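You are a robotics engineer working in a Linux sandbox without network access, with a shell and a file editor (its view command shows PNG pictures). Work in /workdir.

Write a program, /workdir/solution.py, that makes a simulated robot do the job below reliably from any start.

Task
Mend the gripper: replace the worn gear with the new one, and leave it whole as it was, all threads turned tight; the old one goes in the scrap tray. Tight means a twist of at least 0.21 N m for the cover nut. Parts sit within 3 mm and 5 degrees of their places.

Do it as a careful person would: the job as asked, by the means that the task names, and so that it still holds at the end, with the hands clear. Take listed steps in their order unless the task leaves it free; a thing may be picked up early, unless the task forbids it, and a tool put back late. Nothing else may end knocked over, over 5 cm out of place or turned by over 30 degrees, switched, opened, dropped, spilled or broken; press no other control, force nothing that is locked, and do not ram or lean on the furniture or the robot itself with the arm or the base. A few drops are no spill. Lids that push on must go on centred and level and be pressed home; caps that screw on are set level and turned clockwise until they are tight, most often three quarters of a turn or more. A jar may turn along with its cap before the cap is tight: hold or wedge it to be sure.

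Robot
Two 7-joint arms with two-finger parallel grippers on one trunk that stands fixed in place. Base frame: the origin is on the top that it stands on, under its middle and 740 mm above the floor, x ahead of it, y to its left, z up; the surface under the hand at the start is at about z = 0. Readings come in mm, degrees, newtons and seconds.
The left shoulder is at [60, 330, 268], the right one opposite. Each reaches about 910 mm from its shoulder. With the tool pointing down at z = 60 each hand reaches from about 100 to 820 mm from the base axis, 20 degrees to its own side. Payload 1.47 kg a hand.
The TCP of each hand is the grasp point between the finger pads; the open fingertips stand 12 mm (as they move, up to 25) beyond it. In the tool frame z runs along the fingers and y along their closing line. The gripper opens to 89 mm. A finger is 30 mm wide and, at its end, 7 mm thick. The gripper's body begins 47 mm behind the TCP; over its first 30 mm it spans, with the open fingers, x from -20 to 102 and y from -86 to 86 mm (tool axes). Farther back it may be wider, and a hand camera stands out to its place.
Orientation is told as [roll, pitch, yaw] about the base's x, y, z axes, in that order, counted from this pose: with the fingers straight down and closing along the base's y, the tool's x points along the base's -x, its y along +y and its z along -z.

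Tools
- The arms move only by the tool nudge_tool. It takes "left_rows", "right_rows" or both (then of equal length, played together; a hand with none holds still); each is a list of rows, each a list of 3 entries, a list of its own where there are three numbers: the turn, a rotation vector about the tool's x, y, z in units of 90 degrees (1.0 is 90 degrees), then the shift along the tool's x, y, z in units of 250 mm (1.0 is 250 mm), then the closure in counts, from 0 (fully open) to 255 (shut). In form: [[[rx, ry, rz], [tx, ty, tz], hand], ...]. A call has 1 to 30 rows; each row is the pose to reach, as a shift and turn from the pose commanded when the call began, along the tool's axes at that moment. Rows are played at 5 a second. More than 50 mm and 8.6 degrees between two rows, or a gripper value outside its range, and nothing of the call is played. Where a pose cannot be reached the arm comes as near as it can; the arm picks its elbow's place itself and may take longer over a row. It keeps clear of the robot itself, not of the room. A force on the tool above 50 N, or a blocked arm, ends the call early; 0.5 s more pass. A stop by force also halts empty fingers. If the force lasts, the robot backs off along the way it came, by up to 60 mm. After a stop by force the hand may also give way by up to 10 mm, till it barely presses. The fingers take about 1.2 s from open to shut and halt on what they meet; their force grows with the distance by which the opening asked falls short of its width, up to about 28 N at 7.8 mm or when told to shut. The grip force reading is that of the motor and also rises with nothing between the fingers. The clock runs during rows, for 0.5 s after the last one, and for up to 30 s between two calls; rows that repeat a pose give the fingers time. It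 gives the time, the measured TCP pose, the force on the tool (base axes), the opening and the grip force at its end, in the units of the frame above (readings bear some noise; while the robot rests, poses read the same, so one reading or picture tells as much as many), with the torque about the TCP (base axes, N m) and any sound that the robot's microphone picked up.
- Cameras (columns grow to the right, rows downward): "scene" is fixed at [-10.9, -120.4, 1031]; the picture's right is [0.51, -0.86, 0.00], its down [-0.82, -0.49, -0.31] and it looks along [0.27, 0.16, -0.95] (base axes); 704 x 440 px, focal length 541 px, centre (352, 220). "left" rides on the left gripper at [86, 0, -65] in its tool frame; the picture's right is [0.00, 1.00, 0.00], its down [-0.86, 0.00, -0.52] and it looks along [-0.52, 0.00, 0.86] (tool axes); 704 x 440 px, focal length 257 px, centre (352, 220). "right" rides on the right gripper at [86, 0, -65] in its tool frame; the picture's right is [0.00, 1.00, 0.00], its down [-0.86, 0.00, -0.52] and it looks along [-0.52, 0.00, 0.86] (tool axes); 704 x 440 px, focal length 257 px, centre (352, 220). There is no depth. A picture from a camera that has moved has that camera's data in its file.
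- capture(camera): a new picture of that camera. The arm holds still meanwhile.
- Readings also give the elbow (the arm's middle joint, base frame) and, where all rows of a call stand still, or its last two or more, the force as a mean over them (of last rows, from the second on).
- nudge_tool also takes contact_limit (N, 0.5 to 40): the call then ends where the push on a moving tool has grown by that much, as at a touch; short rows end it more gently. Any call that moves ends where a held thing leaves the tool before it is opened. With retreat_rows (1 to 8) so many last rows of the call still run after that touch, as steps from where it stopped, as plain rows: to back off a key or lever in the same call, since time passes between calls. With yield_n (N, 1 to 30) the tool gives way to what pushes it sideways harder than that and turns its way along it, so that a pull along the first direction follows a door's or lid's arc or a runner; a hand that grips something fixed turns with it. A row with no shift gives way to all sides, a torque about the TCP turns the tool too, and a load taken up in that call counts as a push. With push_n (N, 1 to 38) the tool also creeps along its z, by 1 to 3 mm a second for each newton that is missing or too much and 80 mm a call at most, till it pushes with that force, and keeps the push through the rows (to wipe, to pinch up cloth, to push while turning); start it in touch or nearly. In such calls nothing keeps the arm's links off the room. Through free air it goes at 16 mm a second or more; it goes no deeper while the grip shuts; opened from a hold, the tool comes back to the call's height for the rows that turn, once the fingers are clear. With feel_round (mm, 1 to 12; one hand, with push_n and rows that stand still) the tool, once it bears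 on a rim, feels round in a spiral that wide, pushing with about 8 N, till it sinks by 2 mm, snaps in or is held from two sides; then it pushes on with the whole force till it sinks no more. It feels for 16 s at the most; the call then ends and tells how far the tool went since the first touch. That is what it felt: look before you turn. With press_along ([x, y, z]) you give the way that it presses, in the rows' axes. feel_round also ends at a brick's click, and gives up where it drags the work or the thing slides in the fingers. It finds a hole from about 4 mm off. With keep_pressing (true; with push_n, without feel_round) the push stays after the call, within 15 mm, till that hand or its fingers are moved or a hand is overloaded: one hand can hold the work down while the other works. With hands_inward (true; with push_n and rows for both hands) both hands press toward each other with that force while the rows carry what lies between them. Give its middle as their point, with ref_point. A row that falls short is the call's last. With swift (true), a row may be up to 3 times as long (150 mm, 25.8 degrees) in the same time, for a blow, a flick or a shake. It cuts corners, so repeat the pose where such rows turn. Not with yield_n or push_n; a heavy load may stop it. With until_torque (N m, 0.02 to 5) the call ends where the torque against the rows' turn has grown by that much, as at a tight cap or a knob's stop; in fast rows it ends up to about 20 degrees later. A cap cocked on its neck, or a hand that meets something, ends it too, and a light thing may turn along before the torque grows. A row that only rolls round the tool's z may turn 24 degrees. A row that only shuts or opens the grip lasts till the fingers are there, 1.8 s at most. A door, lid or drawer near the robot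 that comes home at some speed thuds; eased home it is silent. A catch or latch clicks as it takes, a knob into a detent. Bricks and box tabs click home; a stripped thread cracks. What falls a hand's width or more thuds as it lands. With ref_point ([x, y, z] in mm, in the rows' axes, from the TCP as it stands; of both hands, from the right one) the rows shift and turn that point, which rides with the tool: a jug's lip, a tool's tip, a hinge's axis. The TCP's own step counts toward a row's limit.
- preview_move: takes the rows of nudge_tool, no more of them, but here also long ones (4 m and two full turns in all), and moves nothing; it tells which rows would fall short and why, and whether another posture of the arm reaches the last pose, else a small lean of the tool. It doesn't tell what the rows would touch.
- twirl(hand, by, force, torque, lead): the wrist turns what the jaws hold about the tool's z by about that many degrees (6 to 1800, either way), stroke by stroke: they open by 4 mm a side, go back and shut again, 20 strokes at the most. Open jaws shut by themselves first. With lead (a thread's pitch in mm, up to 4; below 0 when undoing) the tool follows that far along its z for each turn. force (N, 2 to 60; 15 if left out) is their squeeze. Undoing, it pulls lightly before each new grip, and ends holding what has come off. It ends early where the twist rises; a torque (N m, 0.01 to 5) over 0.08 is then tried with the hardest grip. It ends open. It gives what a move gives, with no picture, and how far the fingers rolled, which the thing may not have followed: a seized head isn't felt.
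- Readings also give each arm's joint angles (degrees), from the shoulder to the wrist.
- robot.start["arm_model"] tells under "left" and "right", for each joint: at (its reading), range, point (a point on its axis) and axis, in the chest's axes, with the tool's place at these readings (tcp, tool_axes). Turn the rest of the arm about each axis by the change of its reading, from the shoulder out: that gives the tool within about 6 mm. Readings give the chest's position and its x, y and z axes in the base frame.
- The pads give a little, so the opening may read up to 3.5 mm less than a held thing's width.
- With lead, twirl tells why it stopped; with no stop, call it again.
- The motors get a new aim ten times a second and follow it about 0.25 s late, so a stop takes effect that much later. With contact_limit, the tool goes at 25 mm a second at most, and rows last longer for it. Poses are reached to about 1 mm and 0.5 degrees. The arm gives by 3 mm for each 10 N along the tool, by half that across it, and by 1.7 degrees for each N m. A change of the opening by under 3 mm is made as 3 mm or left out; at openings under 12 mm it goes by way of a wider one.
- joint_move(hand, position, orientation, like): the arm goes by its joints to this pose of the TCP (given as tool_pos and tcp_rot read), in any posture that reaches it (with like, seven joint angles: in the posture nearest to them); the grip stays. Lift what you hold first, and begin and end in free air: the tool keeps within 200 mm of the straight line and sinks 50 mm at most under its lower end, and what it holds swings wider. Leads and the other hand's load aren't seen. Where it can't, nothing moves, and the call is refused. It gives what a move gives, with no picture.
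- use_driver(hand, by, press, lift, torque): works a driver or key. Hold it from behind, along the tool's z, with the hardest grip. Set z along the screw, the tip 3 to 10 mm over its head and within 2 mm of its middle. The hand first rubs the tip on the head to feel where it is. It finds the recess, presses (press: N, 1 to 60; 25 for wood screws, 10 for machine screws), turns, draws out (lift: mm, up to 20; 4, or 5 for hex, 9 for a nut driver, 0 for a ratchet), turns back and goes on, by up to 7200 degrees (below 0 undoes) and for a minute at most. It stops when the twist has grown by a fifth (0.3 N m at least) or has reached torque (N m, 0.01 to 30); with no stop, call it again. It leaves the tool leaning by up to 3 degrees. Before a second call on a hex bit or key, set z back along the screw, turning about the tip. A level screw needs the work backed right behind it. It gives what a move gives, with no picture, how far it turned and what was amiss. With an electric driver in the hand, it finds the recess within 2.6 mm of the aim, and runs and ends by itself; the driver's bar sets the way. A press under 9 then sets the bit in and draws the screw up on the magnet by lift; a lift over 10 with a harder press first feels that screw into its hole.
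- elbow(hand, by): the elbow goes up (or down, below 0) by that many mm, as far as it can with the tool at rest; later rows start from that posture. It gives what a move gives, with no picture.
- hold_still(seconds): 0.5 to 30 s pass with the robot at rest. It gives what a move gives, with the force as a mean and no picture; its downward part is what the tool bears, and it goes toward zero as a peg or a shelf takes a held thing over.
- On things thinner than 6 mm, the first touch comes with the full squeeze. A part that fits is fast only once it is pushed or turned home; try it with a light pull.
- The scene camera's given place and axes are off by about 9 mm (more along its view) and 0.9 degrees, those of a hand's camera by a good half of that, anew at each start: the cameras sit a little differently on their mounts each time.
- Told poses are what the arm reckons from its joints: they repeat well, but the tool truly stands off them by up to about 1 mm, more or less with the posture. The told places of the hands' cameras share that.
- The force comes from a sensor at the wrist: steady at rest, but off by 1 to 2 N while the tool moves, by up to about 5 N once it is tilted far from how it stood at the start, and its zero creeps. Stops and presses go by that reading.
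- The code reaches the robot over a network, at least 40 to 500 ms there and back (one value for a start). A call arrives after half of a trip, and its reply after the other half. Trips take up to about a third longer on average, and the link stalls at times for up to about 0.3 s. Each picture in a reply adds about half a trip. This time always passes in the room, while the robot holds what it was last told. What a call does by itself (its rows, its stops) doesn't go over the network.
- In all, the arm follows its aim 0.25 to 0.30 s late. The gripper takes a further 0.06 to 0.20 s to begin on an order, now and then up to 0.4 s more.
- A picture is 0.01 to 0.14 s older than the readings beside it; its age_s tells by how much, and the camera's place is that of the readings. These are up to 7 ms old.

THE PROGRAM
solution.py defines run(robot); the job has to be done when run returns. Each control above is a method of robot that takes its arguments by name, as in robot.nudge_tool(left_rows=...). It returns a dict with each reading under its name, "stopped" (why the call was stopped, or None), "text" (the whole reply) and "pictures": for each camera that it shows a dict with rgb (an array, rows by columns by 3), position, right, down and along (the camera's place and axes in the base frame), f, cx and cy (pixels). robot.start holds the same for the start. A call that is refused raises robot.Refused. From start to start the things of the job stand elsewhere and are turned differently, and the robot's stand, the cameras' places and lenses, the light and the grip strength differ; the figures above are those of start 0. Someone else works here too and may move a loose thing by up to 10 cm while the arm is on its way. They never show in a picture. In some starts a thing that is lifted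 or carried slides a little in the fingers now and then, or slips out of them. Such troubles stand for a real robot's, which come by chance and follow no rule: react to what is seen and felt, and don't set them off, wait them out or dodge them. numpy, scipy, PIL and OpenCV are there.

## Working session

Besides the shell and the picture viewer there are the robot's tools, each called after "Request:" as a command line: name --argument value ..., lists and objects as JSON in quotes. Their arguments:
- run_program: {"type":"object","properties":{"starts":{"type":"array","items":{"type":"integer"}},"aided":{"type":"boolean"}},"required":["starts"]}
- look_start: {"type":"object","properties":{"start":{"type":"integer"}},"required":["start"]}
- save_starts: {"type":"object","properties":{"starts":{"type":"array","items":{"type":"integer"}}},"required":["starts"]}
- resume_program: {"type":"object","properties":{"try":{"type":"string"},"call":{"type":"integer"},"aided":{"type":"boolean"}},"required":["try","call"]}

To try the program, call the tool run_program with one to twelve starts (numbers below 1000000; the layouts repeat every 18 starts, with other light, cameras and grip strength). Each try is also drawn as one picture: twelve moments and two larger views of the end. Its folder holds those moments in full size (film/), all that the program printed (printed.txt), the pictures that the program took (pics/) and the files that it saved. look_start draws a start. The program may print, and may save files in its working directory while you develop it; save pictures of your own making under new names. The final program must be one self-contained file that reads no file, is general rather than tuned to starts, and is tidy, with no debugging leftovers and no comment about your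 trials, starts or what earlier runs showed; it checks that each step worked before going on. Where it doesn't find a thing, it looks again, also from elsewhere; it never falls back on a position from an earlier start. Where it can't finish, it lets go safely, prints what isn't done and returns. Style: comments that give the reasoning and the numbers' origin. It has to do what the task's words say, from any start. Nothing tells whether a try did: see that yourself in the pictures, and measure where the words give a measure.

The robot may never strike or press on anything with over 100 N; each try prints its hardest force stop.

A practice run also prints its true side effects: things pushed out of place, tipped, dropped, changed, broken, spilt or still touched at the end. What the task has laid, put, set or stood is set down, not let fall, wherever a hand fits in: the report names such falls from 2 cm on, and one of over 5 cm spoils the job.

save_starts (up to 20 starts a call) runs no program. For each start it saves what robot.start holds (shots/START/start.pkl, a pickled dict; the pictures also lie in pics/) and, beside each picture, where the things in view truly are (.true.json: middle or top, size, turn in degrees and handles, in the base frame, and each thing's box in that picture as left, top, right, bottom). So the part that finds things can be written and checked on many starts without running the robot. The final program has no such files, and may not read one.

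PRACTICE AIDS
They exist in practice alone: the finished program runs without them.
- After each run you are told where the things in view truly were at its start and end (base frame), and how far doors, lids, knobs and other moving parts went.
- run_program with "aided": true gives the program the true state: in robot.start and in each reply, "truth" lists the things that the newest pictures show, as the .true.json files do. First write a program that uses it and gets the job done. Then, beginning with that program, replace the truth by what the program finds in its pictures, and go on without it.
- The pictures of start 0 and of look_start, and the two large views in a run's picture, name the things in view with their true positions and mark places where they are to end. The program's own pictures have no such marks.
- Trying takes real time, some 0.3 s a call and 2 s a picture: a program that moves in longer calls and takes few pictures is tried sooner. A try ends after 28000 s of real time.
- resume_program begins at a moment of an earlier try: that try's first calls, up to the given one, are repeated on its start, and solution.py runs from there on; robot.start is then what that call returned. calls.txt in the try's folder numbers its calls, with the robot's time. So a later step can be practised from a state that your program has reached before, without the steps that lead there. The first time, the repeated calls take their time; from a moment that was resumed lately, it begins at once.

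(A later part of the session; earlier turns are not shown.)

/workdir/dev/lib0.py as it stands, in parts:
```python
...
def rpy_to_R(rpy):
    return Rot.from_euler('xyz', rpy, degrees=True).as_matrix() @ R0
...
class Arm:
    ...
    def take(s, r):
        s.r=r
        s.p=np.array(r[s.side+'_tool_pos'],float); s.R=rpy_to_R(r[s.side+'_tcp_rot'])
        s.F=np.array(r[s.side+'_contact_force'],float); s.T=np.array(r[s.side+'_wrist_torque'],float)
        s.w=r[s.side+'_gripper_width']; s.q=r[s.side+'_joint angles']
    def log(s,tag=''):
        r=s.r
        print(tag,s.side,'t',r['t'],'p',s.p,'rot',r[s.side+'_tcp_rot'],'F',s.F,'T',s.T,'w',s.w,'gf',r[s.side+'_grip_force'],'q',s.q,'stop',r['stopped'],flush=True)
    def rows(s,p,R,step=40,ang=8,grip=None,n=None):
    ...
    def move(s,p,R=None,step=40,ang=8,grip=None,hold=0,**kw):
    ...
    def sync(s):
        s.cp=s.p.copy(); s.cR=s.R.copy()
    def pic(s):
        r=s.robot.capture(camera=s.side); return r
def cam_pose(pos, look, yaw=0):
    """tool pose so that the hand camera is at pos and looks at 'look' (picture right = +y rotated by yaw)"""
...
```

View /tmp/a.png

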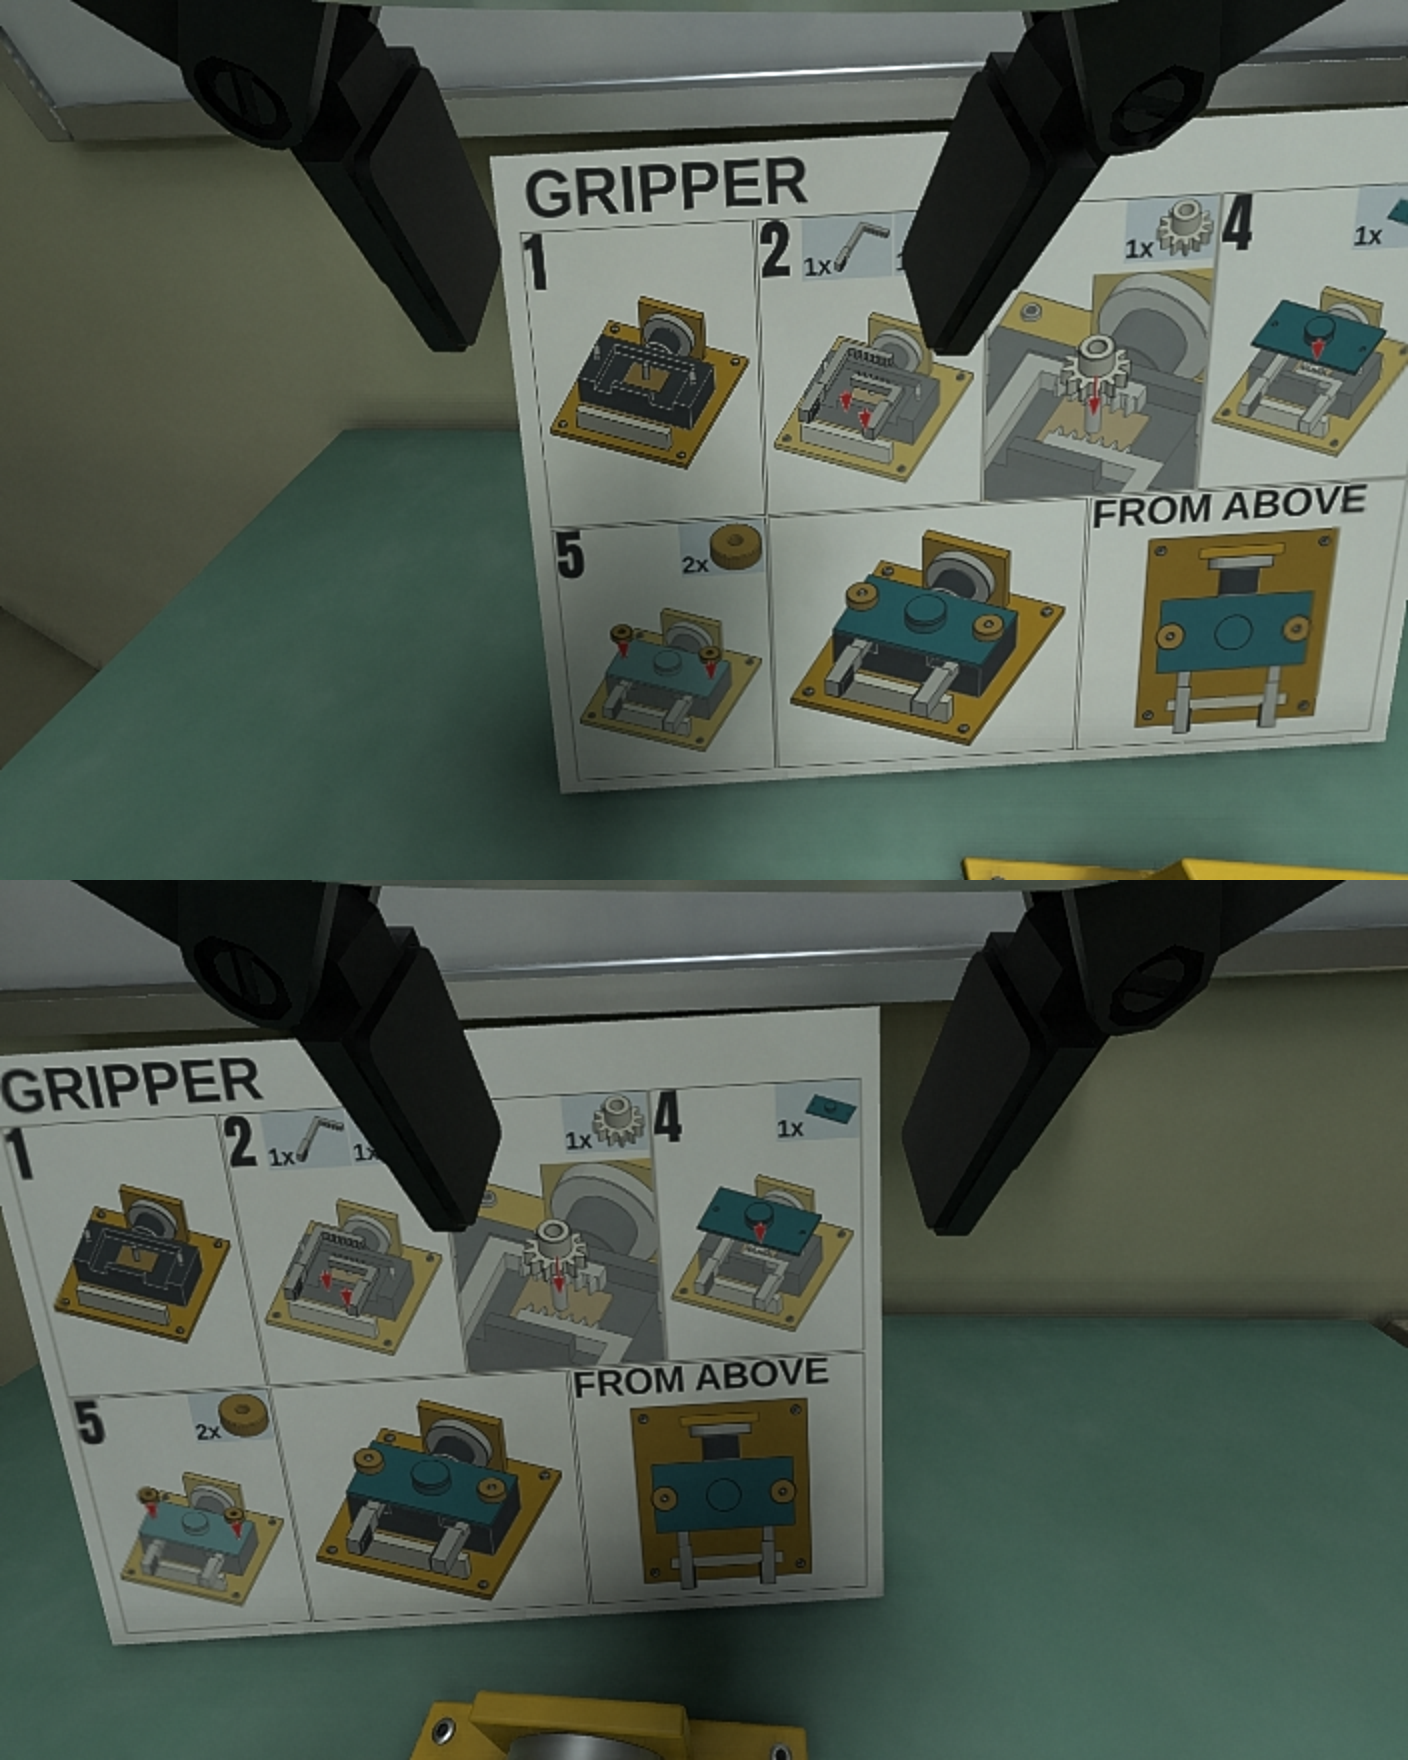

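View /tmp/b.png

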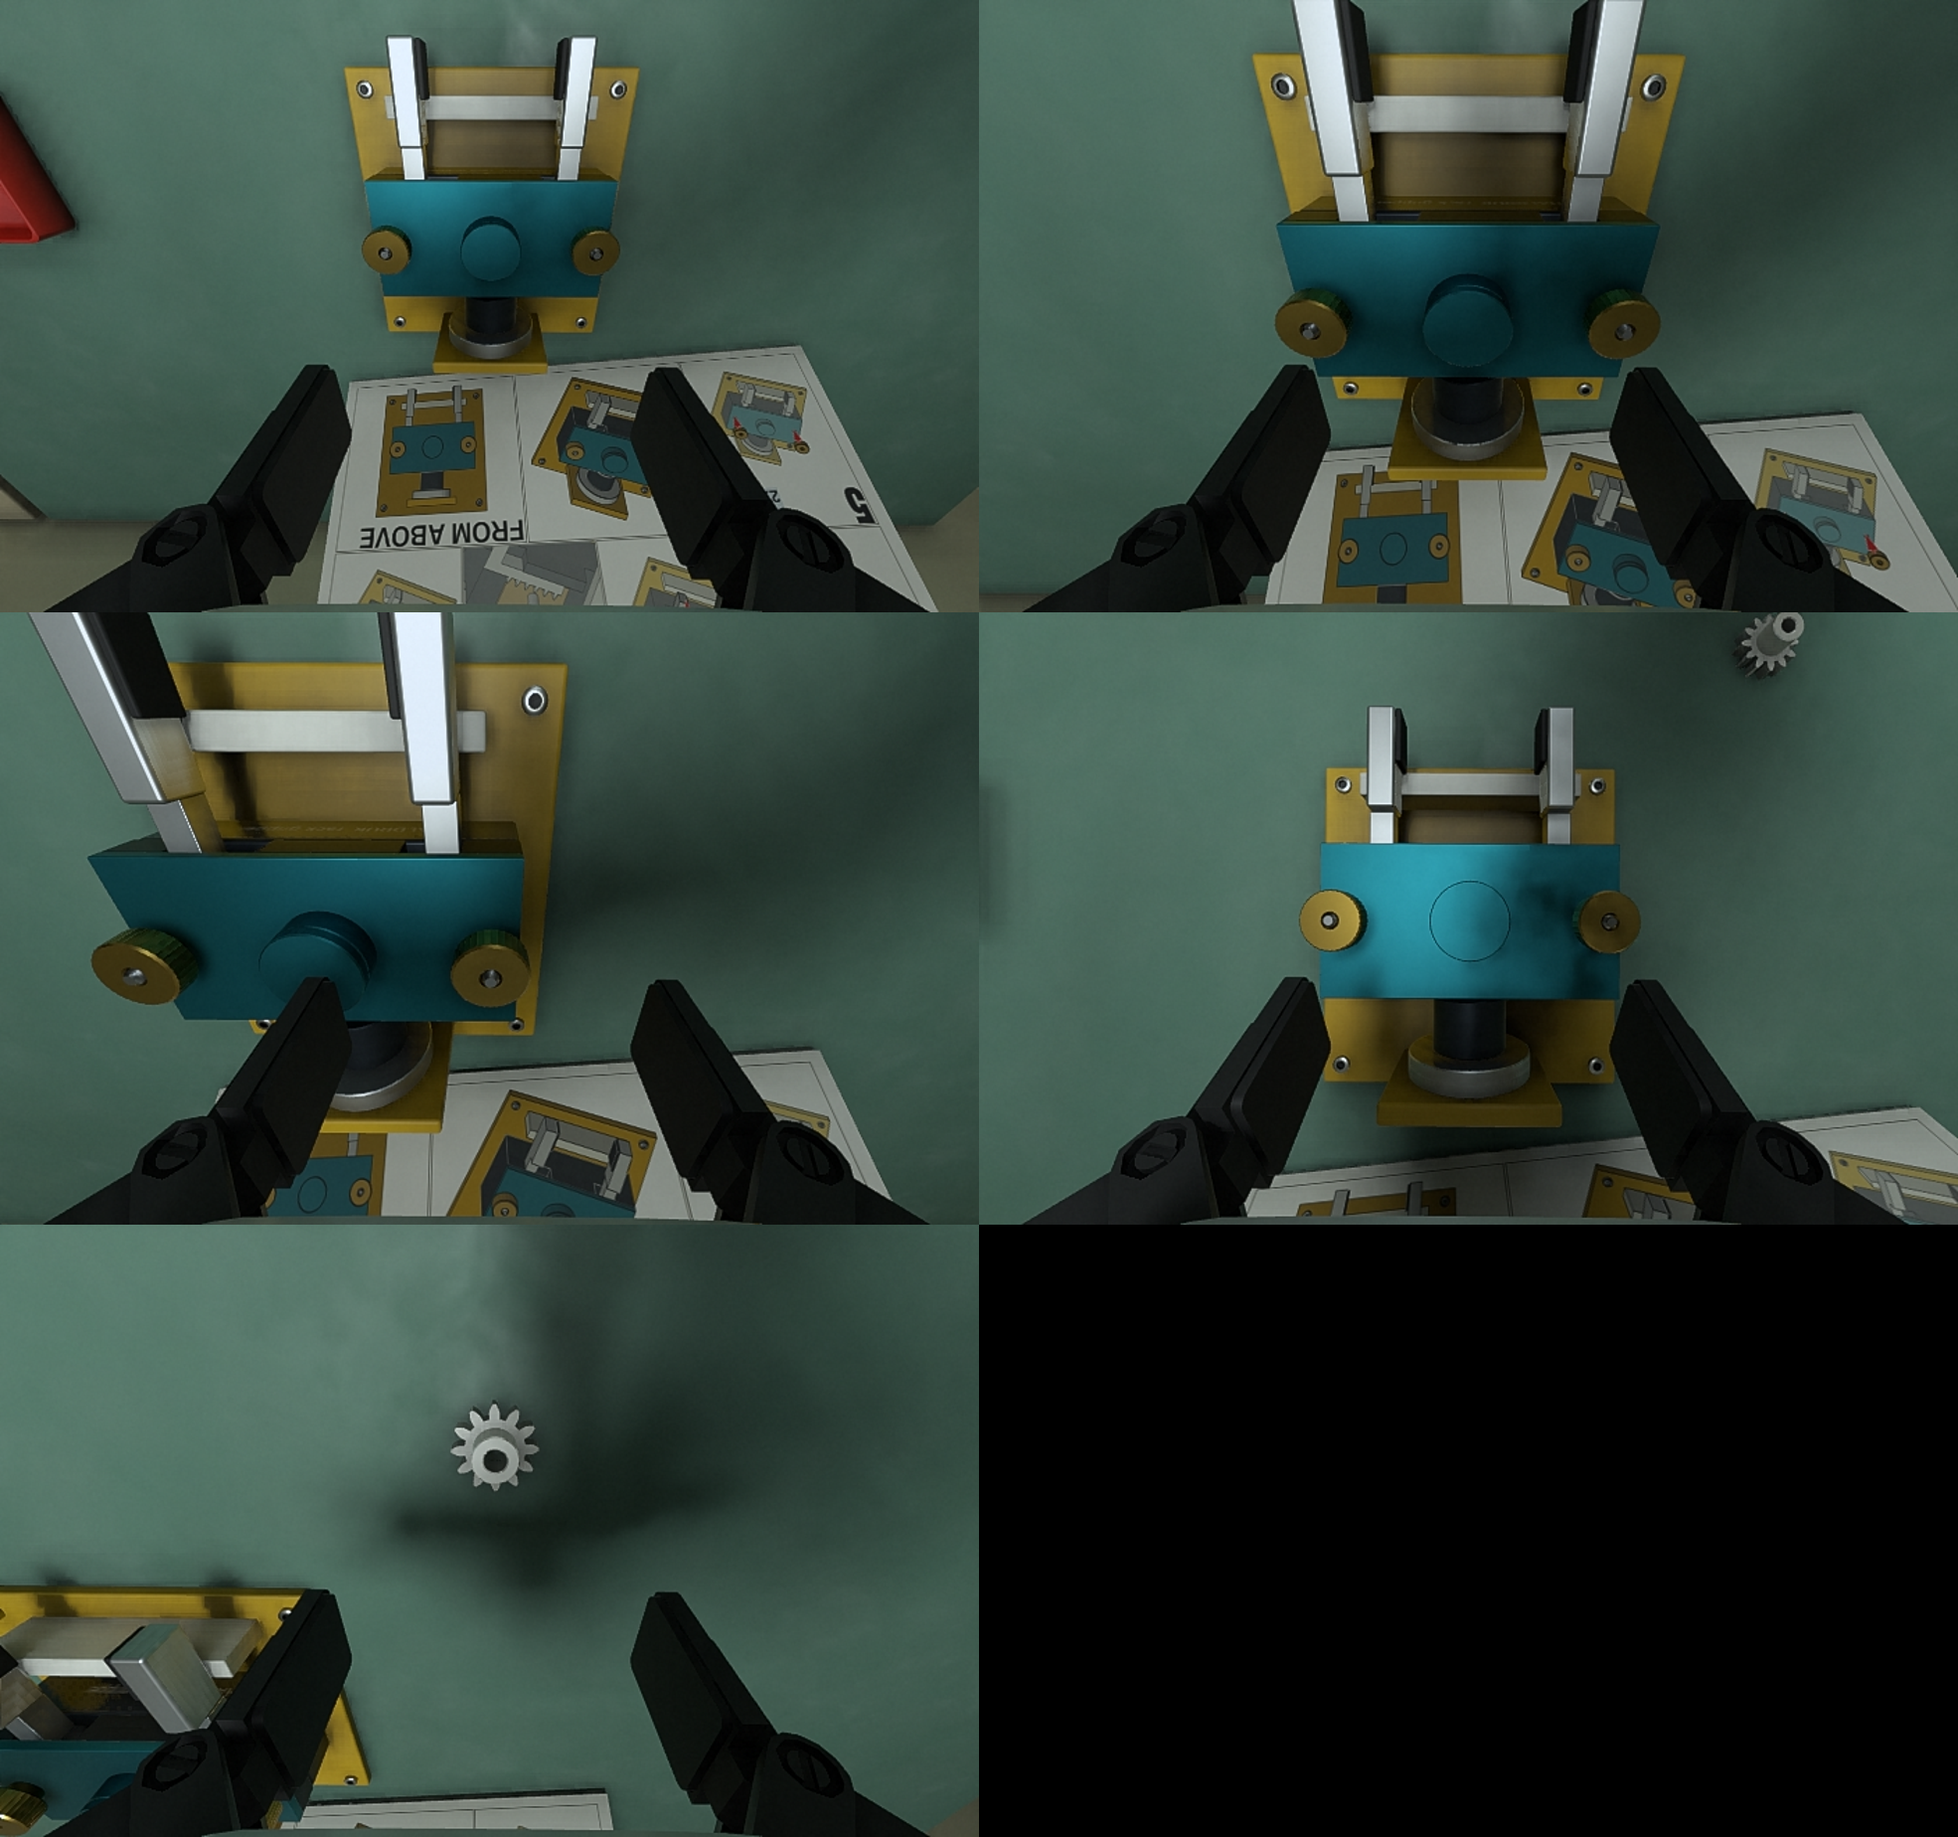

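```bash
cd /workdir; cat > dev/kin.py <<'EOF'
import numpy as np, pickle
from scipy.spatial.transform import Rotation as Rot
class Kin:
    def __init__(s, m, chest=(0,0,268.)):
        s.at=np.array(m['at']); s.P=np.array(m['point'])+chest; s.A=np.array(m['axis']); s.A/=np.linalg.norm(s.A,axis=1)[:,None]
        s.tcp=np.array(m['tcp'])+chest; s.R=np.array(m['tool_axes']).T; s.rng=np.array(m['range'])
    def fk(s,q):
        R=np.eye(3); t=np.zeros(3); P=[];A=[]
        for i in range(7):
            P.append(R@s.P[i]+t); A.append(R@s.A[i])
            Ri=Rot.from_rotvec(s.A[i]*np.radians(q[i]-s.at[i])).as_matrix()
            t=t+R@(s.P[i]-Ri@s.P[i]); R=R@Ri
        return R@s.tcp+t,R@s.R,np.array(P),np.array(A)
    def ik(s,p,Rt,q,it=100):
        q=np.array(q,float)
        for _ in range(it):
            x,R,P,A=s.fk(q)
            e=np.r_[p-x,200*Rot.from_matrix(Rt@R.T).as_rotvec()]
            if np.linalg.norm(e)<0.05: return q
            J=np.r_[np.cross(A,x-P).T,200*A.T]
            for k in range(3):
                dq=np.degrees(J.T@np.linalg.solve(J@J.T+25*np.eye(6),e))
                bad=((q<=s.rng[:,0])&(dq<0))|((q>=s.rng[:,1])&(dq>0))
                if not bad.any(): break
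                J[:,bad]=0
            dq*=min(1,15/np.abs(dq).max())
            q=np.clip(q+dq,s.rng[:,0],s.rng[:,1])
        return None
if __name__=='__main__':
    np.set_printoptions(precision=1,suppress=True)
    d=pickle.load(open('/workdir/shots/0/start.pkl','rb'))
    K=Kin(d['arm_model']['left'])
    print(K.fk([36.7, -65.4, -44.6, 181.0, -44.8, 64.7, -142.3]))
    print(K.fk([0,0,0,0,0,0,0]))
    for q4 in (181,175,170,160):
        x,R,P,A=K.fk([0,0,0,q4,0,0,0]); print(q4,np.linalg.norm(P[4]-P[0]))
    rng=np.random.default_rng(0)
    for r in (120,140,160,180,200):
        sols=[]
        for k in range(25):
            q=K.ik(np.array([60+r,330,35.]),np.diag([-1,1,-1.]),rng.uniform(K.rng[:,0],K.rng[:,1]))
            if q is not None: sols.append(q)
        print(r,len(sols))
        for q in sols[:8]: 
            P=K.fk(q)[2]; print('   ',q,'elbow',P[3],'wrist',P[4])
EOF
python3 dev/kin.py
```

```text
(array([238.5, 303.7,  80.4]), array([[-1., -0., -0.],
       [-0.,  1., -0.],
       [ 0., -0., -1.]]), array([[  60. ,  330. ,  268. ],
       [  60. ,  330. ,  268. ],
       [-153.6,  489.1,  390. ],
       [-119.1,  509.5,  424. ],
       [ 178.5,  350.2,  327.2],
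       [ 178.5,  350.2,  327.2],
       [ 238.7,  303.9,  230.2]]), array([[ 0. ,  0. , -1. ],
       [ 0.6,  0.8,  0. ],
       [ 0.7, -0.5, -0.4],
       [ 0.2,  0.7, -0.6],
       [-0.7,  0.5,  0.4],
       [ 0.6,  0.8, -0. ],
       [ 0. ,  0. ,  1. ]]))
(array([ -40.8,  330. , 1150.4]), array([[-1.,  0.,  0.],
       [-0., -1.,  0.],
       [-0.,  0.,  1.]]), array([[  60. ,  330. ,  268. ],
       [  60. ,  330. ,  268. ],
       [  60. ,  330. ,  561. ],
       [ 112.6,  330. ,  561.1],
       [  35.1,  329.9,  903.6],
       [  35.1,  329.9,  903.6],
       [ -40.8,  329.9, 1000.6]]), array([[ 0.,  0., -1.],
       [-0.,  1.,  0.],
       [-0.,  0., -1.],
       [-0.,  1., -0.],
       [-0., -0., -1.],
       [-0.,  1., -0.],
       [-0., -0., -1.]]))
181 134.02034110410617
175 164.8688248339459
170 190.8318880788347
160 242.51744775785053
120 5
    [  85.3   59.5 -111.   180.4 -110.7  -59.3  -95.1] elbow [128.6  91.9 433.1] wrist [173.2 405.7 281.8]
    [ 93.9 -57.4 -68.  180.2 111.8 -57.3  94.1] elbow [124.6 562.3 442.7] wrist [174.6 254.2 281.8]
    [ 43.3 -16.  -31.8 170.2 159.7 -24.9  31.1] elbow [ 51.4 376.2 562. ] wrist [245.1 290.8 281.8]
    [ 17.9 -12.8 -13.6 169.1 172.5 -23.5  11.5] elbow [ 49.4 346.4 565.1] wrist [254.5 314.9 281.8]
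    [ 153.9   13.5 -160.4  169.3 -168.8  -23.8  -17.2] elbow [ 49.7 305.3 564.5] wrist [252.6 352.6 281.8]
140 4
    [ 60.3 -15.3 -47.3 167.1 153.5 -25.8  38.2] elbow [ 72.2 386.5 560.1] wrist [259.8 283.1 281.8]
    [ 133.1   11.8 -142.   166.  -162.2  -24.4  -25.8] elbow [ 70.3 293.7 563.3] wrist [268.4 363.1 281.8]
    [ 143.7   10.2 -150.1  165.5 -167.4  -23.9  -18.4] elbow [ 69.7 304.6 564.5] wrist [272.1 354.  281.8]
    [ 23.8  -9.1 -19.9 165.2 172.2 -23.5  11.3] elbow [ 69.4 345.4 565.2] wrist [274.5 315.2 281.8]
160 6
    [-101.8   17.6  116.7  164.6  144.8  -28.    47.8] elbow [ 92.4 404.4 554.5] wrist [271.  273.7 281.8]
    [-76.8  94.3  93.8 174.3  93.3 -94.6  97.5] elbow [177.8 602.8 249.5] wrist [210.1 254.6 281.8]
    [ 24.6  -5.3 -22.3 161.3 175.  -23.7   6.9] elbow [ 87.7 339.3 564.3] wrist [295.4 320.9 281.8]
    [103.  -91.1 -85.5 174.2  94.4 -91.5  97.2] elbow [176.9 603.8 266.7] wrist [210.5 254.6 281.8]
    [-87.4  38.8 108.7 170.  119.3 -42.9  78.7] elbow [117.5 498.  507. ] wrist [234.9 255.5 281.8]
    [ -44.8   -6.7   40.   161.5 -169.3  -24.   -14.8] elbow [ 87.9 310.1 563.8] wrist [293.5 349.4 281.8]
180 14
    [133.2 104.1 -90.9 179.8  89.2 104.1 133.4] elbow [-96.5  86.8 197.4] wrist [187.8 274.8 281.8]
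    [  41.3  -69.3  -74.3  180.9  -74.6   69.1 -137.8] elbow [-109.   545.4  385. ] wrist [183.7 381.  281.8]
    [-139.3   67.8  106.7  181.   -73.7   67.5 -138.2] elbow [-108.4  541.4  392.8] wrist [183.3 380.6 281.8]
    [133.8 117.8 -85.5 179.9  94.6 117.8 133.8] elbow [-80.2 108.  127.7] wrist [187.4 275.2 281.8]
    [-136.4   77.6  101.4  180.5  -78.7   77.5 -135.9] elbow [-110.   563.3  340.9] wrist [185.4 382.9 281.8]
    [  46.7 -110.7  -91.7  179.9  -91.8  110.7 -133.4] elbow [-89.4 565.1 162.9] wrist [187.7 385.2 281.8]
    [-40.7 -67.6  73.2 181.   73.6  67.4 138.3] elbow [-108.3  118.9  393.6] wrist [183.4 279.4 281.8]
    [-133.8  117.6   85.5  180.   -94.6  117.6 -133.8] elbow [-80.4 552.4 128.5] wrist [187.4 384.8 281.8]
200 14
    [ -54.5 -116.    91.9  175.6   94.1  115.8  130.5] elbow [-49.8  85.7 138. ] wrist [210.7 272.2 281.8]
    [  54.6 -102.9  -88.4  175.5  -89.4  102.9 -130.1] elbow [-63.  593.6 204.3] wrist [211.1 388.1 281.8]
    [ -54.6 -112.6   91.   175.5   92.8  112.5  130.3] elbow [-53.7  79.3 154.5] wrist [210.9 272.  281.8]
    [105.8 -93.3 -86.6 165.8  92.5 -94.1  91.6] elbow [190.1 597.5 254.1] wrist [257.9 254.  281.8]
    [-51.    2.6  52.8 153.4 175.  -25.1   6.4] elbow [121.1 338.8 559.3] wrist [335.6 321.6 281.8]
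    [-21.7 -34.4  37.5 181.   38.4  33.7 157.2] elbow [-50.2 251.7 533.3] wrist [190.  300.5 281.8]
    [-50.9   2.6  52.8 153.4 175.  -25.1   6.4] elbow [121.1 338.8 559.3] wrist [335.6 321.6 281.8]
    [ -54.7 -108.3   89.8  175.5   91.3  108.2  130.1] elbow [-58.1  72.5 176.4] wrist [211.1 271.9 281.8]/workdir/dev/kin.py:26: RuntimeWarning: divide by zero encountered in scalar divide
  dq*=min(1,15/np.abs(dq).max())
```

```bash
cd /workdir; cat dev/lib0.py > solution.py; cat >> solution.py <<'EOF'
def head(r): 
    print('   TEXT:',' | '.join(l for l in r['text'].split('\n') if not l.startswith(('left_','right_','chest','t:'))))
def run(robot):
    L=Arm(robot,'left'); A=Arm(robot,'right')
    L.move([300,450,300]); L.log()
    D=rpy_to_R([0,0,0])
    A.move([360,-90,100],D); A.log()
    for g in (0,100,160,175,200,215,255):
        A.move([360,-90,32],D,grip=g,hold=8); A.log('g%d'%g)
        if g in (0,160,255): A.pic()
        r=A.move([360,-90,5],D,step=2,contact_limit=3); A.log('touch'); head(r)
        r=robot.hold_still(seconds=0.5); A.take(r); A.log('still')
        A.sync()
    A.move([360,-90,130],D,grip=130)
    A.move([375,58,130],D); A.log(); A.pic()
    A.move([375,58,83],D,hold=2); A.log(); A.pic()
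    A.move([375,58,83],D,grip=255,hold=5); A.log('grip'); A.pic()
    for k in range(2):
        r=robot.twirl(hand='right',by=-720,force=30,lead=-1.0); A.take(r); A.log('twirl'); head(r)
        r=A.pic(); print([t for t in r['truth'] if t['name']=='cover nut'])
EOF
```

```text
(no output)
```

Request:
run_program --starts '[0]' --aided true

```text
start 0: the program ran to its end; ended at 172 s after 37 calls; force stops 0; side effects: none; picture: runs/003_start0/film.png
truly, at the start (base frame, mm): short jaw middle [316.0, 102.0, 46.0], turned -90.0 degrees; long jaw middle [337.0, 137.0, 46.0], turned -90.0 degrees; new gear middle [202.0, 304.0, 11.0], turned -178.0 degrees; gripper cover middle [375.0, 120.0, 60.0], turned -90.0 degrees; cover nut middle [375.0, 182.0, 63.0], turned -90.0 degrees; cover nut middle [375.0, 58.0, 63.0], turned -90.0 degrees; grip scrap top [335.0, -260.0, 4.0], turned -90.0 degrees; gripper leaflet middle [608.0, 202.0, 133.0], turned -84.0 degrees; scrap tray middle [335.0, -260.0, 15.0], turned -90.0 degrees
truly, at the end (base frame, mm): short jaw middle [316.0, 102.0, 46.0], turned -90.0 degrees; long jaw middle [337.0, 137.0, 46.0], turned -90.0 degrees; new gear middle [202.0, 304.0, 11.0], turned -178.0 degrees; gripper cover middle [375.0, 120.0, 60.0], turned -90.0 degrees; cover nut middle [375.0, 182.0, 63.0], turned -90.0 degrees; cover nut middle [375.0, 58.0, 67.0], turned -91.0 degrees; grip scrap top [335.0, -260.0, 4.0], turned -90.0 degrees; gripper leaflet middle [608.0, 202.0, 133.0], turned -84.0 degrees; scrap tray middle [335.0, -260.0, 15.0], turned -90.0 degrees
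.6 0.3 0.1] T [-0.05  0.1   0.  ] w 13.6 gf 0.1 q [40.4, 8.4, -1.6, 146.8, 0.7, 25.0, -141.7] stop None
g255 right t 40.2 p [359.7 -90.1  31.4] rot [0.2, -0.3, 0.1] F [0.9 0.4 0.1] T [-0.06  0.12 -0.01] w 0.0 gf 22.8 q [40.3, 7.0, -1.6, 147.2, 0.4, 25.5, -141.7] stop None
touch right t 42.2 p [359.9 -89.8  24.2] rot [0.2, -0.2, 0.1] F [0.8 0.5 0.7] T [-0.06  0.1   0.  ] w 0.0 gf 22.5 q [40.2, 8.4, -1.4, 147.1, 0.5, 24.2, -141.8] stop stopped in row 6 (right hand): the force on the tool changed by as much as was asked; the commanded pose now lies on the row's line, as far along as the tool got
   TEXT: right joints allow a turn about the tool's z of: [360.0, -40.0] | stopped in row 6 (right hand): the force on the tool changed by as much as was asked; the commanded pose now lies on the row's line, as far along as the tool got
still right t 43.3 p [359.8 -89.8  24.2] rot [0.2, -0.3, 0.1] F [0.7 0.6 0.6] T [-0.07  0.09  0.01] w 0.0 gf 23.2 q [40.2, 8.4, -1.4, 147.2, 0.5, 24.2, -141.7] stop None
 right t 45.9 p [374.7  58.5 128.6] rot [-0.2, 0.1, 0.1] F [ 0.7  0.7 -0.4] T [-0.09  0.09  0.  ] w 43.3 gf 0.1 q [45.2, 12.7, 6.0, 118.4, -1.8, 49.2, -127.8] stop None
 right t 47.5 p [374.5  57.5  82.6] rot [0.0, 0.0, 0.1] F [0.8 0.3 0.4] T [-0.03  0.11  0.  ] w 43.3 gf 0.1 q [44.9, 17.3, 6.2, 120.9, -2.7, 42.0, -127.3] stop None
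grip right t 50.0 p [374.5  57.4  82.7] rot [0.0, 0.0, 0.1] F [ 0.8 -0.2  0.7] T [-0.07  0.11  0.  ] w 28.0 gf 28.3 q [45.0, 17.2, 6.2, 120.9, -2.7, 42.0, -127.2] stop None
twirl right t 110.5 p [375.9  57.8  85.1] rot [-0.5, -0.4, 0.3] F [ 0.7  0.6 -0.1] T [-0.09  0.09  0.  ] w 42.0 gf 0.0 q [22.4, 19.7, 29.8, 120.0, -14.9, 43.8, -118.7] stop None
   TEXT: fingers rolled: -720.0 | strokes: 5
[{'name': 'cover nut', 'centre': [375.0, 182.0, 63.0], 'size': [28.0, 27.0, 16.0], 'yaw': -90.0, 'tilt': 0, 'foot_top_z': [55.0, 71.0]}, {'name': 'cover nut', 'centre': [375.0, 58.0, 65.0], 'size': [28.0, 27.0, 16.0], 'yaw': -90.0, 'tilt': 0, 'foot_top_z': [57.0, 73.0]}]
twirl right t 171.8 p [374.8  57.5  88.2] rot [0.2, -1.0, 0.6] F [0.8 0.6 0.5] T [-0.08  0.11  0.  ] w 42.0 gf 0.1 q [14.2, 20.5, 38.4, 120.9, -19.3, 43.6, -115.8] stop None
   TEXT: fingers rolled: -720.0 | strokes: 5
[{'name': 'cover nut', 'centre': [375.0, 182.0, 63.0], 'size': [28.0, 27.0, 16.0], 'yaw': -90.0, 'tilt': 0, 'foot_top_z': [55.0, 71.0]}, {'name': 'cover nut', 'centre': [375.0, 58.0, 67.0], 'size': [28.0, 27.0, 16.0], 'yaw': -91.0, 'tilt': 0, 'foot_top_z': [59.0, 75.0]}]
```

```bash
cd /workdir; D=$(ls -d runs/* | tail -1); cat $D/printed.txt | cut -c1-420; ls $D/pics/*.png; tail -12 $D/calls.txt
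```

```text
 left t 2.6 p [301.  449.8 299.7] rot [0.0, 0.0, 0.0] F [-0.2  0.1 -0.2] T [-0.01 -0.03 -0.01] w 88.8 gf 0.0 q [45.0, -66.2, -40.1, 136.9, -36.9, 100.6, -161.6] stop None
 right t 4.2 p [360.5 -89.3  99.6] rot [0.0, 0.0, -0.2] F [ 0.8  0.5 -0.1] T [-0.07  0.11  0.  ] w 88.8 gf 0.0 q [42.4, -3.8, -3.7, 144.7, -0.4, 39.1, -140.8] stop None
g0 right t 6.8 p [360.2 -89.9  31.8] rot [0.0, 0.0, -0.2] F [ 0.3  0.6 -0.1] T [-0.08  0.05  0.  ] w 88.8 gf 0.1 q [41.9, 7.1, -3.1, 146.9, 0.9, 26.0, -141.8] stop None
touch right t 10.0 p [360.5 -89.7  12.1] rot [0.0, 0.0, -0.2] F [0.5 0.  0.7] T [-0.03  0.06  0.01] w 88.8 gf 0.5 q [41.5, 10.8, -2.6, 146.8, 1.3, 22.4, -142.1] stop stopped in row 12 (right hand): the force on the tool changed by as much as was asked; the commanded pose now lies on the row's line, as far along as the tool got
   TEXT: right joints allow a turn about the tool's z of: [360.0, -40.0] | stopped in row 12 (right hand): the force on the tool changed by as much as was asked; the commanded pose now lies on the row's line, as far along as the tool got
still right t 11.1 p [360.5 -89.7  12.1] rot [0.0, 0.0, -0.2] F [0.5 0.3 0.4] T [-0.04  0.08  0.01] w 88.8 gf 0.4 q [41.5, 10.8, -2.6, 146.8, 1.3, 22.4, -142.1] stop None
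g100 right t 13.5 p [359.4 -90.2  31.7] rot [-0.1, 0.2, 0.3] F [0.4 0.6 0. ] T [-0.1   0.06 -0.01] w 53.6 gf 0.1 q [41.3, 7.1, -2.5, 146.9, 0.8, 26.2, -142.3] stop None
touch right t 15.6 p [359.6 -89.9  21.9] rot [0.0, 0.1, 0.4] F [0.6 0.2 0.9] T [-0.07  0.11  0.  ] w 53.6 gf 0.2 q [41.1, 8.9, -2.3, 146.8, 1.0, 24.4, -142.4] stop stopped in row 7 (right hand): the force on the tool changed by as much as was asked; the commanded pose now lies on the row's line, as far along as the tool got
   TEXT: right joints allow a turn about the tool's z of: [360.0, -40.0] | stopped in row 7 (right hand): the force on the tool changed by as much as was asked; the commanded pose now lies on the row's line, as far along as the tool got
still right t 16.7 p [359.6 -89.8  21.9] rot [0.0, 0.1, 0.4] F [0.6 0.4 0.5] T [-0.07  0.11 -0.01] w 53.6 gf 0.1 q [41.1, 8.9, -2.3, 146.8, 1.0, 24.5, -142.4] stop None
g160 right t 19.1 p [359.8 -90.   32. ] rot [0.2, -0.3, -0.1] F [1.1 0.2 0.1] T [-0.03  0.16  0.  ] w 32.8 gf 0.1 q [41.1, 6.9, -2.3, 147.2, 0.6, 25.6, -141.6] stop None
touch right t 21.0 p [360.  -89.8  24.5] rot [0.2, -0.3, -0.1] F [0.6 0.4 0.5] T [-0.09  0.08  0.  ] w 32.8 gf 0.3 q [41.0, 8.3, -2.2, 147.2, 0.7, 24.2, -141.7] stop stopped in row 6 (right hand): the force on the tool changed by as much as was asked; the commanded pose now lies on the row's line, as far along as the tool got
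   TEXT: right joints allow a turn about the tool's z of: [360.0, -40.0] | stopped in row 6 (right hand): the force on the tool changed by as much as was asked; the commanded pose now lies on the row's line, as far along as the tool got
still right t 22.1 p [360.  -89.8  24.5] rot [0.2, -0.3, -0.1] F [0.7 0.4 0.6] T [-0.09  0.1   0.  ] w 32.8 gf 0.3 q [41.0, 8.3, -2.2, 147.2, 0.7, 24.2, -141.7] stop None
g175 right t 24.5 p [360.2 -90.9  31.9] rot [-0.1, 0.2, -0.1] F [0.  0.4 0. ] T [-0.06 -0.01  0.  ] w 27.6 gf 0.1 q [40.8, 7.1, -2.2, 146.8, 0.7, 26.3, -141.9] stop None
touch right t 26.2 p [360.4 -90.7  24.7] rot [-0.1, 0.1, -0.1] F [0.7 0.3 0.7] T [-0.05  0.12  0.  ] w 27.6 gf 0.1 q [40.7, 8.4, -2.0, 146.8, 0.8, 25.0, -141.9] stop stopped in row 6 (right hand): the force on the tool changed by as much as was asked; the commanded pose now lies on the row's line, as far along as the tool got
   TEXT: right joints allow a turn about the tool's z of: [360.0, -40.0] | stopped in row 6 (right hand): the force on the tool changed by as much as was asked; the commanded pose now lies on the row's line, as far along as the tool got
still right t 27.3 p [360.4 -90.7  24.7] rot [-0.1, 0.1, -0.1] F [0.9 0.2 0.4] T [-0.04  0.15  0.  ] w 27.6 gf 0.1 q [40.7, 8.4, -2.0, 146.8, 0.8, 25.0, -141.9] stop None
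g200 right t 29.8 p [359.6 -90.2  32. ] rot [-0.1, 0.2, -0.1] F [0.6 0.9 0.3] T [-0.14  0.1  -0.01] w 18.8 gf 0.1 q [40.7, 7.0, -1.9, 146.8, 0.6, 26.3, -141.7] stop None
touch right t 31.5 p [359.9 -90.   25. ] rot [-0.1, 0.1, -0.1] F [0.3 0.1 0.3] T [-0.02  0.04  0.  ] w 18.8 gf 0.1 q [40.6, 8.3, -1.8, 146.8, 0.7, 25.0, -141.7] stop stopped in row 6 (right hand): the force on the tool changed by as much as was asked; the commanded pose now lies on the row's line, as far along as the tool got
   TEXT: right joints allow a turn about the tool's z of: [360.0, -40.0] | stopped in row 6 (right hand): the force on the tool changed by as much as was asked; the commanded pose now lies on the row's line, as far along as the tool got
still right t 32.5 p [359.9 -90.   25. ] rot [-0.1, 0.1, -0.1] F [0.5 0.3 0.2] T [-0.05  0.07  0.  ] w 18.8 gf 0.1 q [40.6, 8.3, -1.8, 146.8, 0.7, 25.0, -141.7] stop None
g215 right t 35.0 p [359.7 -90.   32.3] rot [-0.1, 0.2, -0.1] F [0.5 0.6 0.1] T [-0.09  0.07 -0.01] w 13.6 gf 0.1 q [40.5, 7.0, -1.8, 146.8, 0.6, 26.4, -141.6] stop None
touch right t 36.7 p [359.8 -89.8  25. ] rot [-0.1, 0.1, -0.1] F [0.7 0.4 0.4] T [-0.07  0.11  0.  ] w 13.6 gf 0.0 q [40.4, 8.4, -1.6, 146.8, 0.7, 25.0, -141.7] stop stopped in row 6 (right hand): the force on the tool changed by as much as was asked; the commanded pose now lies on the row's line, as far along as the tool got
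   TEXT: right joints allow a turn about the tool's z of: [360.0, -40.0] | stopped in row 6 (right hand): the force on the tool changed by as much as was asked; the commanded pose now lies on the row's line, as far along as the tool got
still right t 37.8 p [359.8 -89.7  25. ] rot [-0.1, 0.1, -0.1] F [0.6 0.3 0.1] T [-0.05  0.1   0.  ] w 13.6 gf 0.1 q [40.4, 8.4, -1.6, 146.8, 0.7, 25.0, -141.7] stop None
g255 right t 40.2 p [359.7 -90.1  31.4] rot [0.2, -0.3, 0.1] F [0.9 0.4 0.1] T [-0.06  0.12 -0.01] w 0.0 gf 22.8 q [40.3, 7.0, -1.6, 147.2, 0.4, 25.5, -141.7] stop None
touch right t 42.2 p [359.9 -89.8  24.2] rot [0.2, -0.2, 0.1] F [0.8 0.5 0.7] T [-0.06  0.1   0.  ] w 0.0 gf 22.5 q [40.2, 8.4, -1.4, 147.1, 0.5, 24.2, -141.8] stop stopped in row 6 (right hand): the force on the tool changed by as much as was asked; the commanded pose now lies on the row's line, as far along as the tool got
   TEXT: right joints allow a turn about the tool's z of: [360.0, -40.0] | stopped in row 6 (right hand): the force on the tool changed by as much as was asked; the commanded pose now lies on the row's line, as far along as the tool got
still right t 43.3 p [359.8 -89.8  24.2] rot [0.2, -0.3, 0.1] F [0.7 0.6 0.6] T [-0.07  0.09  0.01] w 0.0 gf 23.2 q [40.2, 8.4, -1.4, 147.2, 0.5, 24.2, -141.7] stop None
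 right t 45.9 p [374.7  58.5 128.6] rot [-0.2, 0.1, 0.1] F [ 0.7  0.7 -0.4] T [-0.09  0.09  0.  ] w 43.3 gf 0.1 q [45.2, 12.7, 6.0, 118.4, -1.8, 49.2, -127.8] stop None
 right t 47.5 p [374.5  57.5  82.6] rot [0.0, 0.0, 0.1] F [0.8 0.3 0.4] T [-0.03  0.11  0.  ] w 43.3 gf 0.1 q [44.9, 17.3, 6.2, 120.9, -2.7, 42.0, -127.3] stop None
grip right t 50.0 p [374.5  57.4  82.7] rot [0.0, 0.0, 0.1] F [ 0.8 -0.2  0.7] T [-0.07  0.11  0.  ] w 28.0 gf 28.3 q [45.0, 17.2, 6.2, 120.9, -2.7, 42.0, -127.2] stop None
twirl right t 110.5 p [375.9  57.8  85.1] rot [-0.5, -0.4, 0.3] F [ 0.7  0.6 -0.1] T [-0.09  0.09  0.  ] w 42.0 gf 0.0 q [22.4, 19.7, 29.8, 120.0, -14.9, 43.8, -118.7] stop None
   TEXT: fingers rolled: -720.0 | strokes: 5
[{'name': 'cover nut', 'centre': [375.0, 182.0, 63.0], 'size': [28.0, 27.0, 16.0], 'yaw': -90.0, 'tilt': 0, 'foot_top_z': [55.0, 71.0]}, {'name': 'cover nut', 'centre': [375.0, 58.0, 65.0], 'size': [28.0, 27.0, 16.0], 'yaw': -90.0, 'tilt': 0, 'foot_top_z': [57.0, 73.0]}]
twirl right t 171.8 p [374.8  57.5  88.2] rot [0.2, -1.0, 0.6] F [0.8 0.6 0.5] T [-0.08  0.11  0.  ] w 42.0 gf 0.1 q [14.2, 20.5, 38.4, 120.9, -19.3, 43.6, -115.8] stop None
   TEXT: fingers rolled: -720.0 | strokes: 5
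[{'name': 'cover nut', 'centre': [375.0, 182.0, 63.0], 'size': [28.0, 27.0, 16.0], 'yaw': -90.0, 'tilt': 0, 'foot_top_z': [55.0, 71.0]}, {'name': 'cover nut', 'centre': [375.0, 58.0, 67.0], 'size': [28.0, 27.0, 16.0], 'yaw': -91.0, 'tilt': 0, 'foot_top_z': [59.0, 75.0]}]
runs/003_start0/pics/000_left.png
runs/003_start0/pics/000_right.png
runs/003_start0/pics/000_scene.png
runs/003_start0/pics/005_right.png
runs/003_start0/pics/014_right.png
runs/003_start0/pics/031_right.png
runs/003_start0/pics/037_right.png
runs/003_start0/pics/039_right.png
runs/003_start0/pics/041_right.png
runs/003_start0/pics/044_right.png
runs/003_start0/pics/047_right.png
26 43.3 s hold_still
27 44.5 s nudge_tool
28 45.9 s nudge_tool
29 46.0 s capture
30 47.5 s nudge_tool
31 47.6 s capture
32 50.0 s nudge_tool
33 50.1 s capture
34 110.5 s twirl
35 110.5 s capture
36 171.8 s twirl
37 171.8 s capture
```

```bash
cd /workdir; python3 - <<'EOF'
s=open('dev/lib0.py').read()
s=s.replace("""'gf',r[s.side+'_grip_force'],'q',s.q,'stop',r['stopped'],flush=True)""","""'gf',r[s.side+'_grip_force'],'q7',s.q[6],(r['stopped'] or '')[:70],flush=True)""")
s+='''
def head(r): 
    print('   TEXT:',' | '.join(l for l in r['text'].split('\\n') if not l.startswith(('left_','right_','chest','t:','right joints','left joints'))))
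def tr(r,name):
    print('   TRUE',[(t['name'],t['centre'],t['yaw'],t['tilt'],t['size']) for t in r['truth'] if name in t['name'] and 'centre' in t])
def settle(A,p,R,n=3,verbose=False):
    for k in range(n):
        e=np.array(p)-A.p; er=Rot.from_matrix(R@A.R.T).as_rotvec()
        if verbose: print('   err',e.round(2),np.degrees(er).round(2))
        if np.abs(e).max()<0.15 and np.degrees(np.abs(er).max())<0.15: break
        A.move(A.cp+e,Rot.from_rotvec(er).as_matrix()@A.cR,hold=1)
    A.cp=np.array(p,float); A.cR=R.copy()
'''
open('dev/lib0.py','w').write(s)
EOF
cat dev/lib0.py > solution.py; cat >> solution.py <<'EOF'
def run(robot):
    A=Arm(robot,'right'); A.grip=134
    D=rpy_to_R([0,0,0])
    settle(A,[375,58,86.5],D,n=5,verbose=True)
    r=robot.twirl(hand='right',by=-1800,force=30,lead=-1.0); A.take(r); A.log('twirl'); head(r)
    r=A.pic(); tr(r,'nut')
    if A.w>33:
        A.sync(); settle(A,[375,58,91.5],D,n=5,verbose=True)
        r=robot.twirl(hand='right',by=-1800,force=30,lead=-1.0); A.take(r); A.log('twirl'); head(r)
        r=A.pic(); tr(r,'nut')
    if A.w>33:
        A.sync(); settle(A,[375,58,96.5],D,n=5,verbose=True)
        r=robot.twirl(hand='right',by=-1800,force=30,lead=-1.0); A.take(r); A.log('twirl'); head(r)
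        r=A.pic(); tr(r,'nut')
EOF
```

```text
(no output)
```

Request:
resume_program --try "003_start0" --call 37 --aided true

```text
start 0: the program ran to its end; ended at 266 s after 14 calls; force stops 0; side effects: grip nut1 is still touched; picture: runs/004_start0/film.png
truly, at the start (base frame, mm): short jaw middle [316.0, 102.0, 46.0], turned -90.0 degrees; long jaw middle [337.0, 137.0, 46.0], turned -90.0 degrees; new gear middle [202.0, 304.0, 11.0], turned -178.0 degrees; gripper cover middle [375.0, 120.0, 60.0], turned -90.0 degrees; cover nut middle [375.0, 182.0, 63.0], turned -90.0 degrees; cover nut middle [375.0, 58.0, 63.0], turned -90.0 degrees; grip scrap top [335.0, -260.0, 4.0], turned -90.0 degrees; gripper leaflet middle [608.0, 202.0, 133.0], turned -84.0 degrees; scrap tray middle [335.0, -260.0, 15.0], turned -90.0 degrees
truly, at the end (base frame, mm): short jaw middle [316.0, 102.0, 46.0], turned -90.0 degrees; long jaw middle [337.0, 137.0, 46.0], turned -90.0 degrees; new gear middle [202.0, 304.0, 11.0], turned -178.0 degrees; gripper cover middle [375.0, 120.0, 60.0], turned -90.0 degrees; cover nut middle [375.0, 182.0, 63.0], turned -90.0 degrees; cover nut middle [374.0, 58.0, 73.0], turned -156.0 degrees; grip scrap top [335.0, -260.0, 4.0], turned -90.0 degrees; gripper leaflet middle [608.0, 202.0, 133.0], turned -84.0 degrees; scrap tray middle [335.0, -260.0, 15.0], turned -90.0 degrees
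   err [ 0.2  0.2 -1.7] [-0.21  1.   -0.6 ]
   err [ 0.   0.2 -0.2] [ 0.3  0.1 -0.1]
   err [ 0.  -0.2 -0.1] [-0.1 -0.1 -0.1]
   err [ 0.  -0.2 -0.1] [-0.1 -0.1 -0.1]
   err [-0.1 -0.2 -0.1] [-0.1 -0.1  0.4]
twirl right t 240.3 p [375.7  57.8  88.6] rot [-0.2, -0.6, 60.3] F [0.9 0.8 0.6] T [-0.12  0.12  0.  ] w 42.0 gf 0.2 q7 -169.3 
   TEXT: fingers rolled: -780.0 | strokes: 5
   TRUE [('cover nut', [375.0, 182.0, 63.0], -90.0, 0, [28.0, 27.0, 16.0]), ('cover nut', [375.0, 58.0, 69.0], -32.0, 0, [28.0, 27.0, 16.0])]
   err [-0.7  0.2  2.9] [ -0.13   0.65 -60.3 ]
   err [-0.1 -0.3  0.4] [ 0.1  0.1 -0.1]
   err [ 0.  -0.4 -0.9] [ 0.1  0.1 -0.2]
   err [0.7 0.3 0.4] [-0.4 -0.1  0.3]
   err [-0.6  0.6  0.4] [ 0.3 -0.3 -0.2]
twirl right t 265.5 p [375.1  58.   96.8] rot [-0.3, -0.5, 59.9] F [ 0.9  0.8 -0.2] T [-0.12  0.13  0.  ] w 26.5 gf 28.1 q7 -169.1 it has come off its thread and is still held
   TEXT: fingers rolled: -240.0 | strokes: 2 | stopped: it has come off its thread and is still held
   TRUE [('cover nut', [375.0, 182.0, 63.0], -90.0, 0, [28.0, 27.0, 16.0]), ('cover nut', [374.0, 58.0, 73.0], -156.0, 0, [28.0, 27.0, 16.0])]
```

```bash
cd /workdir; cat dev/lib0.py > solution.py; cat >> solution.py <<'EOF'
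def run(robot):
    A=Arm(robot,'right'); A.grip=255
    D=rpy_to_R([0,0,0])
    A.move(A.cp+[0,0,25],step=5); A.log('up')
    A.move([375,58,122],D); A.log(); tr(A.pic(),'nut')
    A.move([375,-60,122],D); A.move([375,-60,40],D); A.pic()
    A.move([375,-60,15],D,step=2,contact_limit=3); A.log('down')
    A.move(A.cp,grip=130,hold=2); A.move([375,-60,60],D); tr(A.pic(),'nut')
    A.move([375,-60,130],D); A.move([375,182,130],D); A.move([375,182,82],D,hold=2); A.log()
    for k in range(5):
        r=robot.twirl(hand='right',by=-1800,force=30,lead=-1.0); A.take(r); A.log('twirl'); head(r)
        if A.w<33: break
    A.sync(); A.grip=255
    A.move(A.cp+[0,0,25],step=5); A.log('up')
    A.move([375,182,122],D); A.log(); tr(A.pic(),'nut')
    A.move([310,-60,122],D); A.move([310,-60,40],D)
    A.move([310,-60,15],D,step=2,contact_limit=3); A.log('down')
    A.move(A.cp,grip=100,hold=2); A.move([310,-60,130],D)
    A.move([375,120,120],D); A.pic()
    A.move([375,120,82],D,hold=2);A.move(A.cp,grip=255,hold=2); A.log('knob'); A.pic()
    A.move([375,120,125],D,step=3); A.log('up'); tr(A.pic(),'')
    A.move([480,-130,125],D); A.move([480,-130,45],D); A.pic()
    A.move([480,-130,15],D,step=2,contact_limit=3); A.log('down')
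    A.move(A.cp,grip=60,hold=2); A.move([480,-130,130],D); tr(A.pic(),'cover')
    A.move([375,120,130],D); A.pic()
    A.move([385,120,95],D); A.pic()
    p,R=cam_pose([370,120,195],[370,120,50]); A.move(p,R); A.log(); tr(A.pic(),'')
    A.move([375,120,130],D)
    A.move([375,120,110],rpy_to_R([0,0,-90])); A.log(); A.pic()
    A.move([375,120,130],D)
EOF
```

```text
(no output)
```

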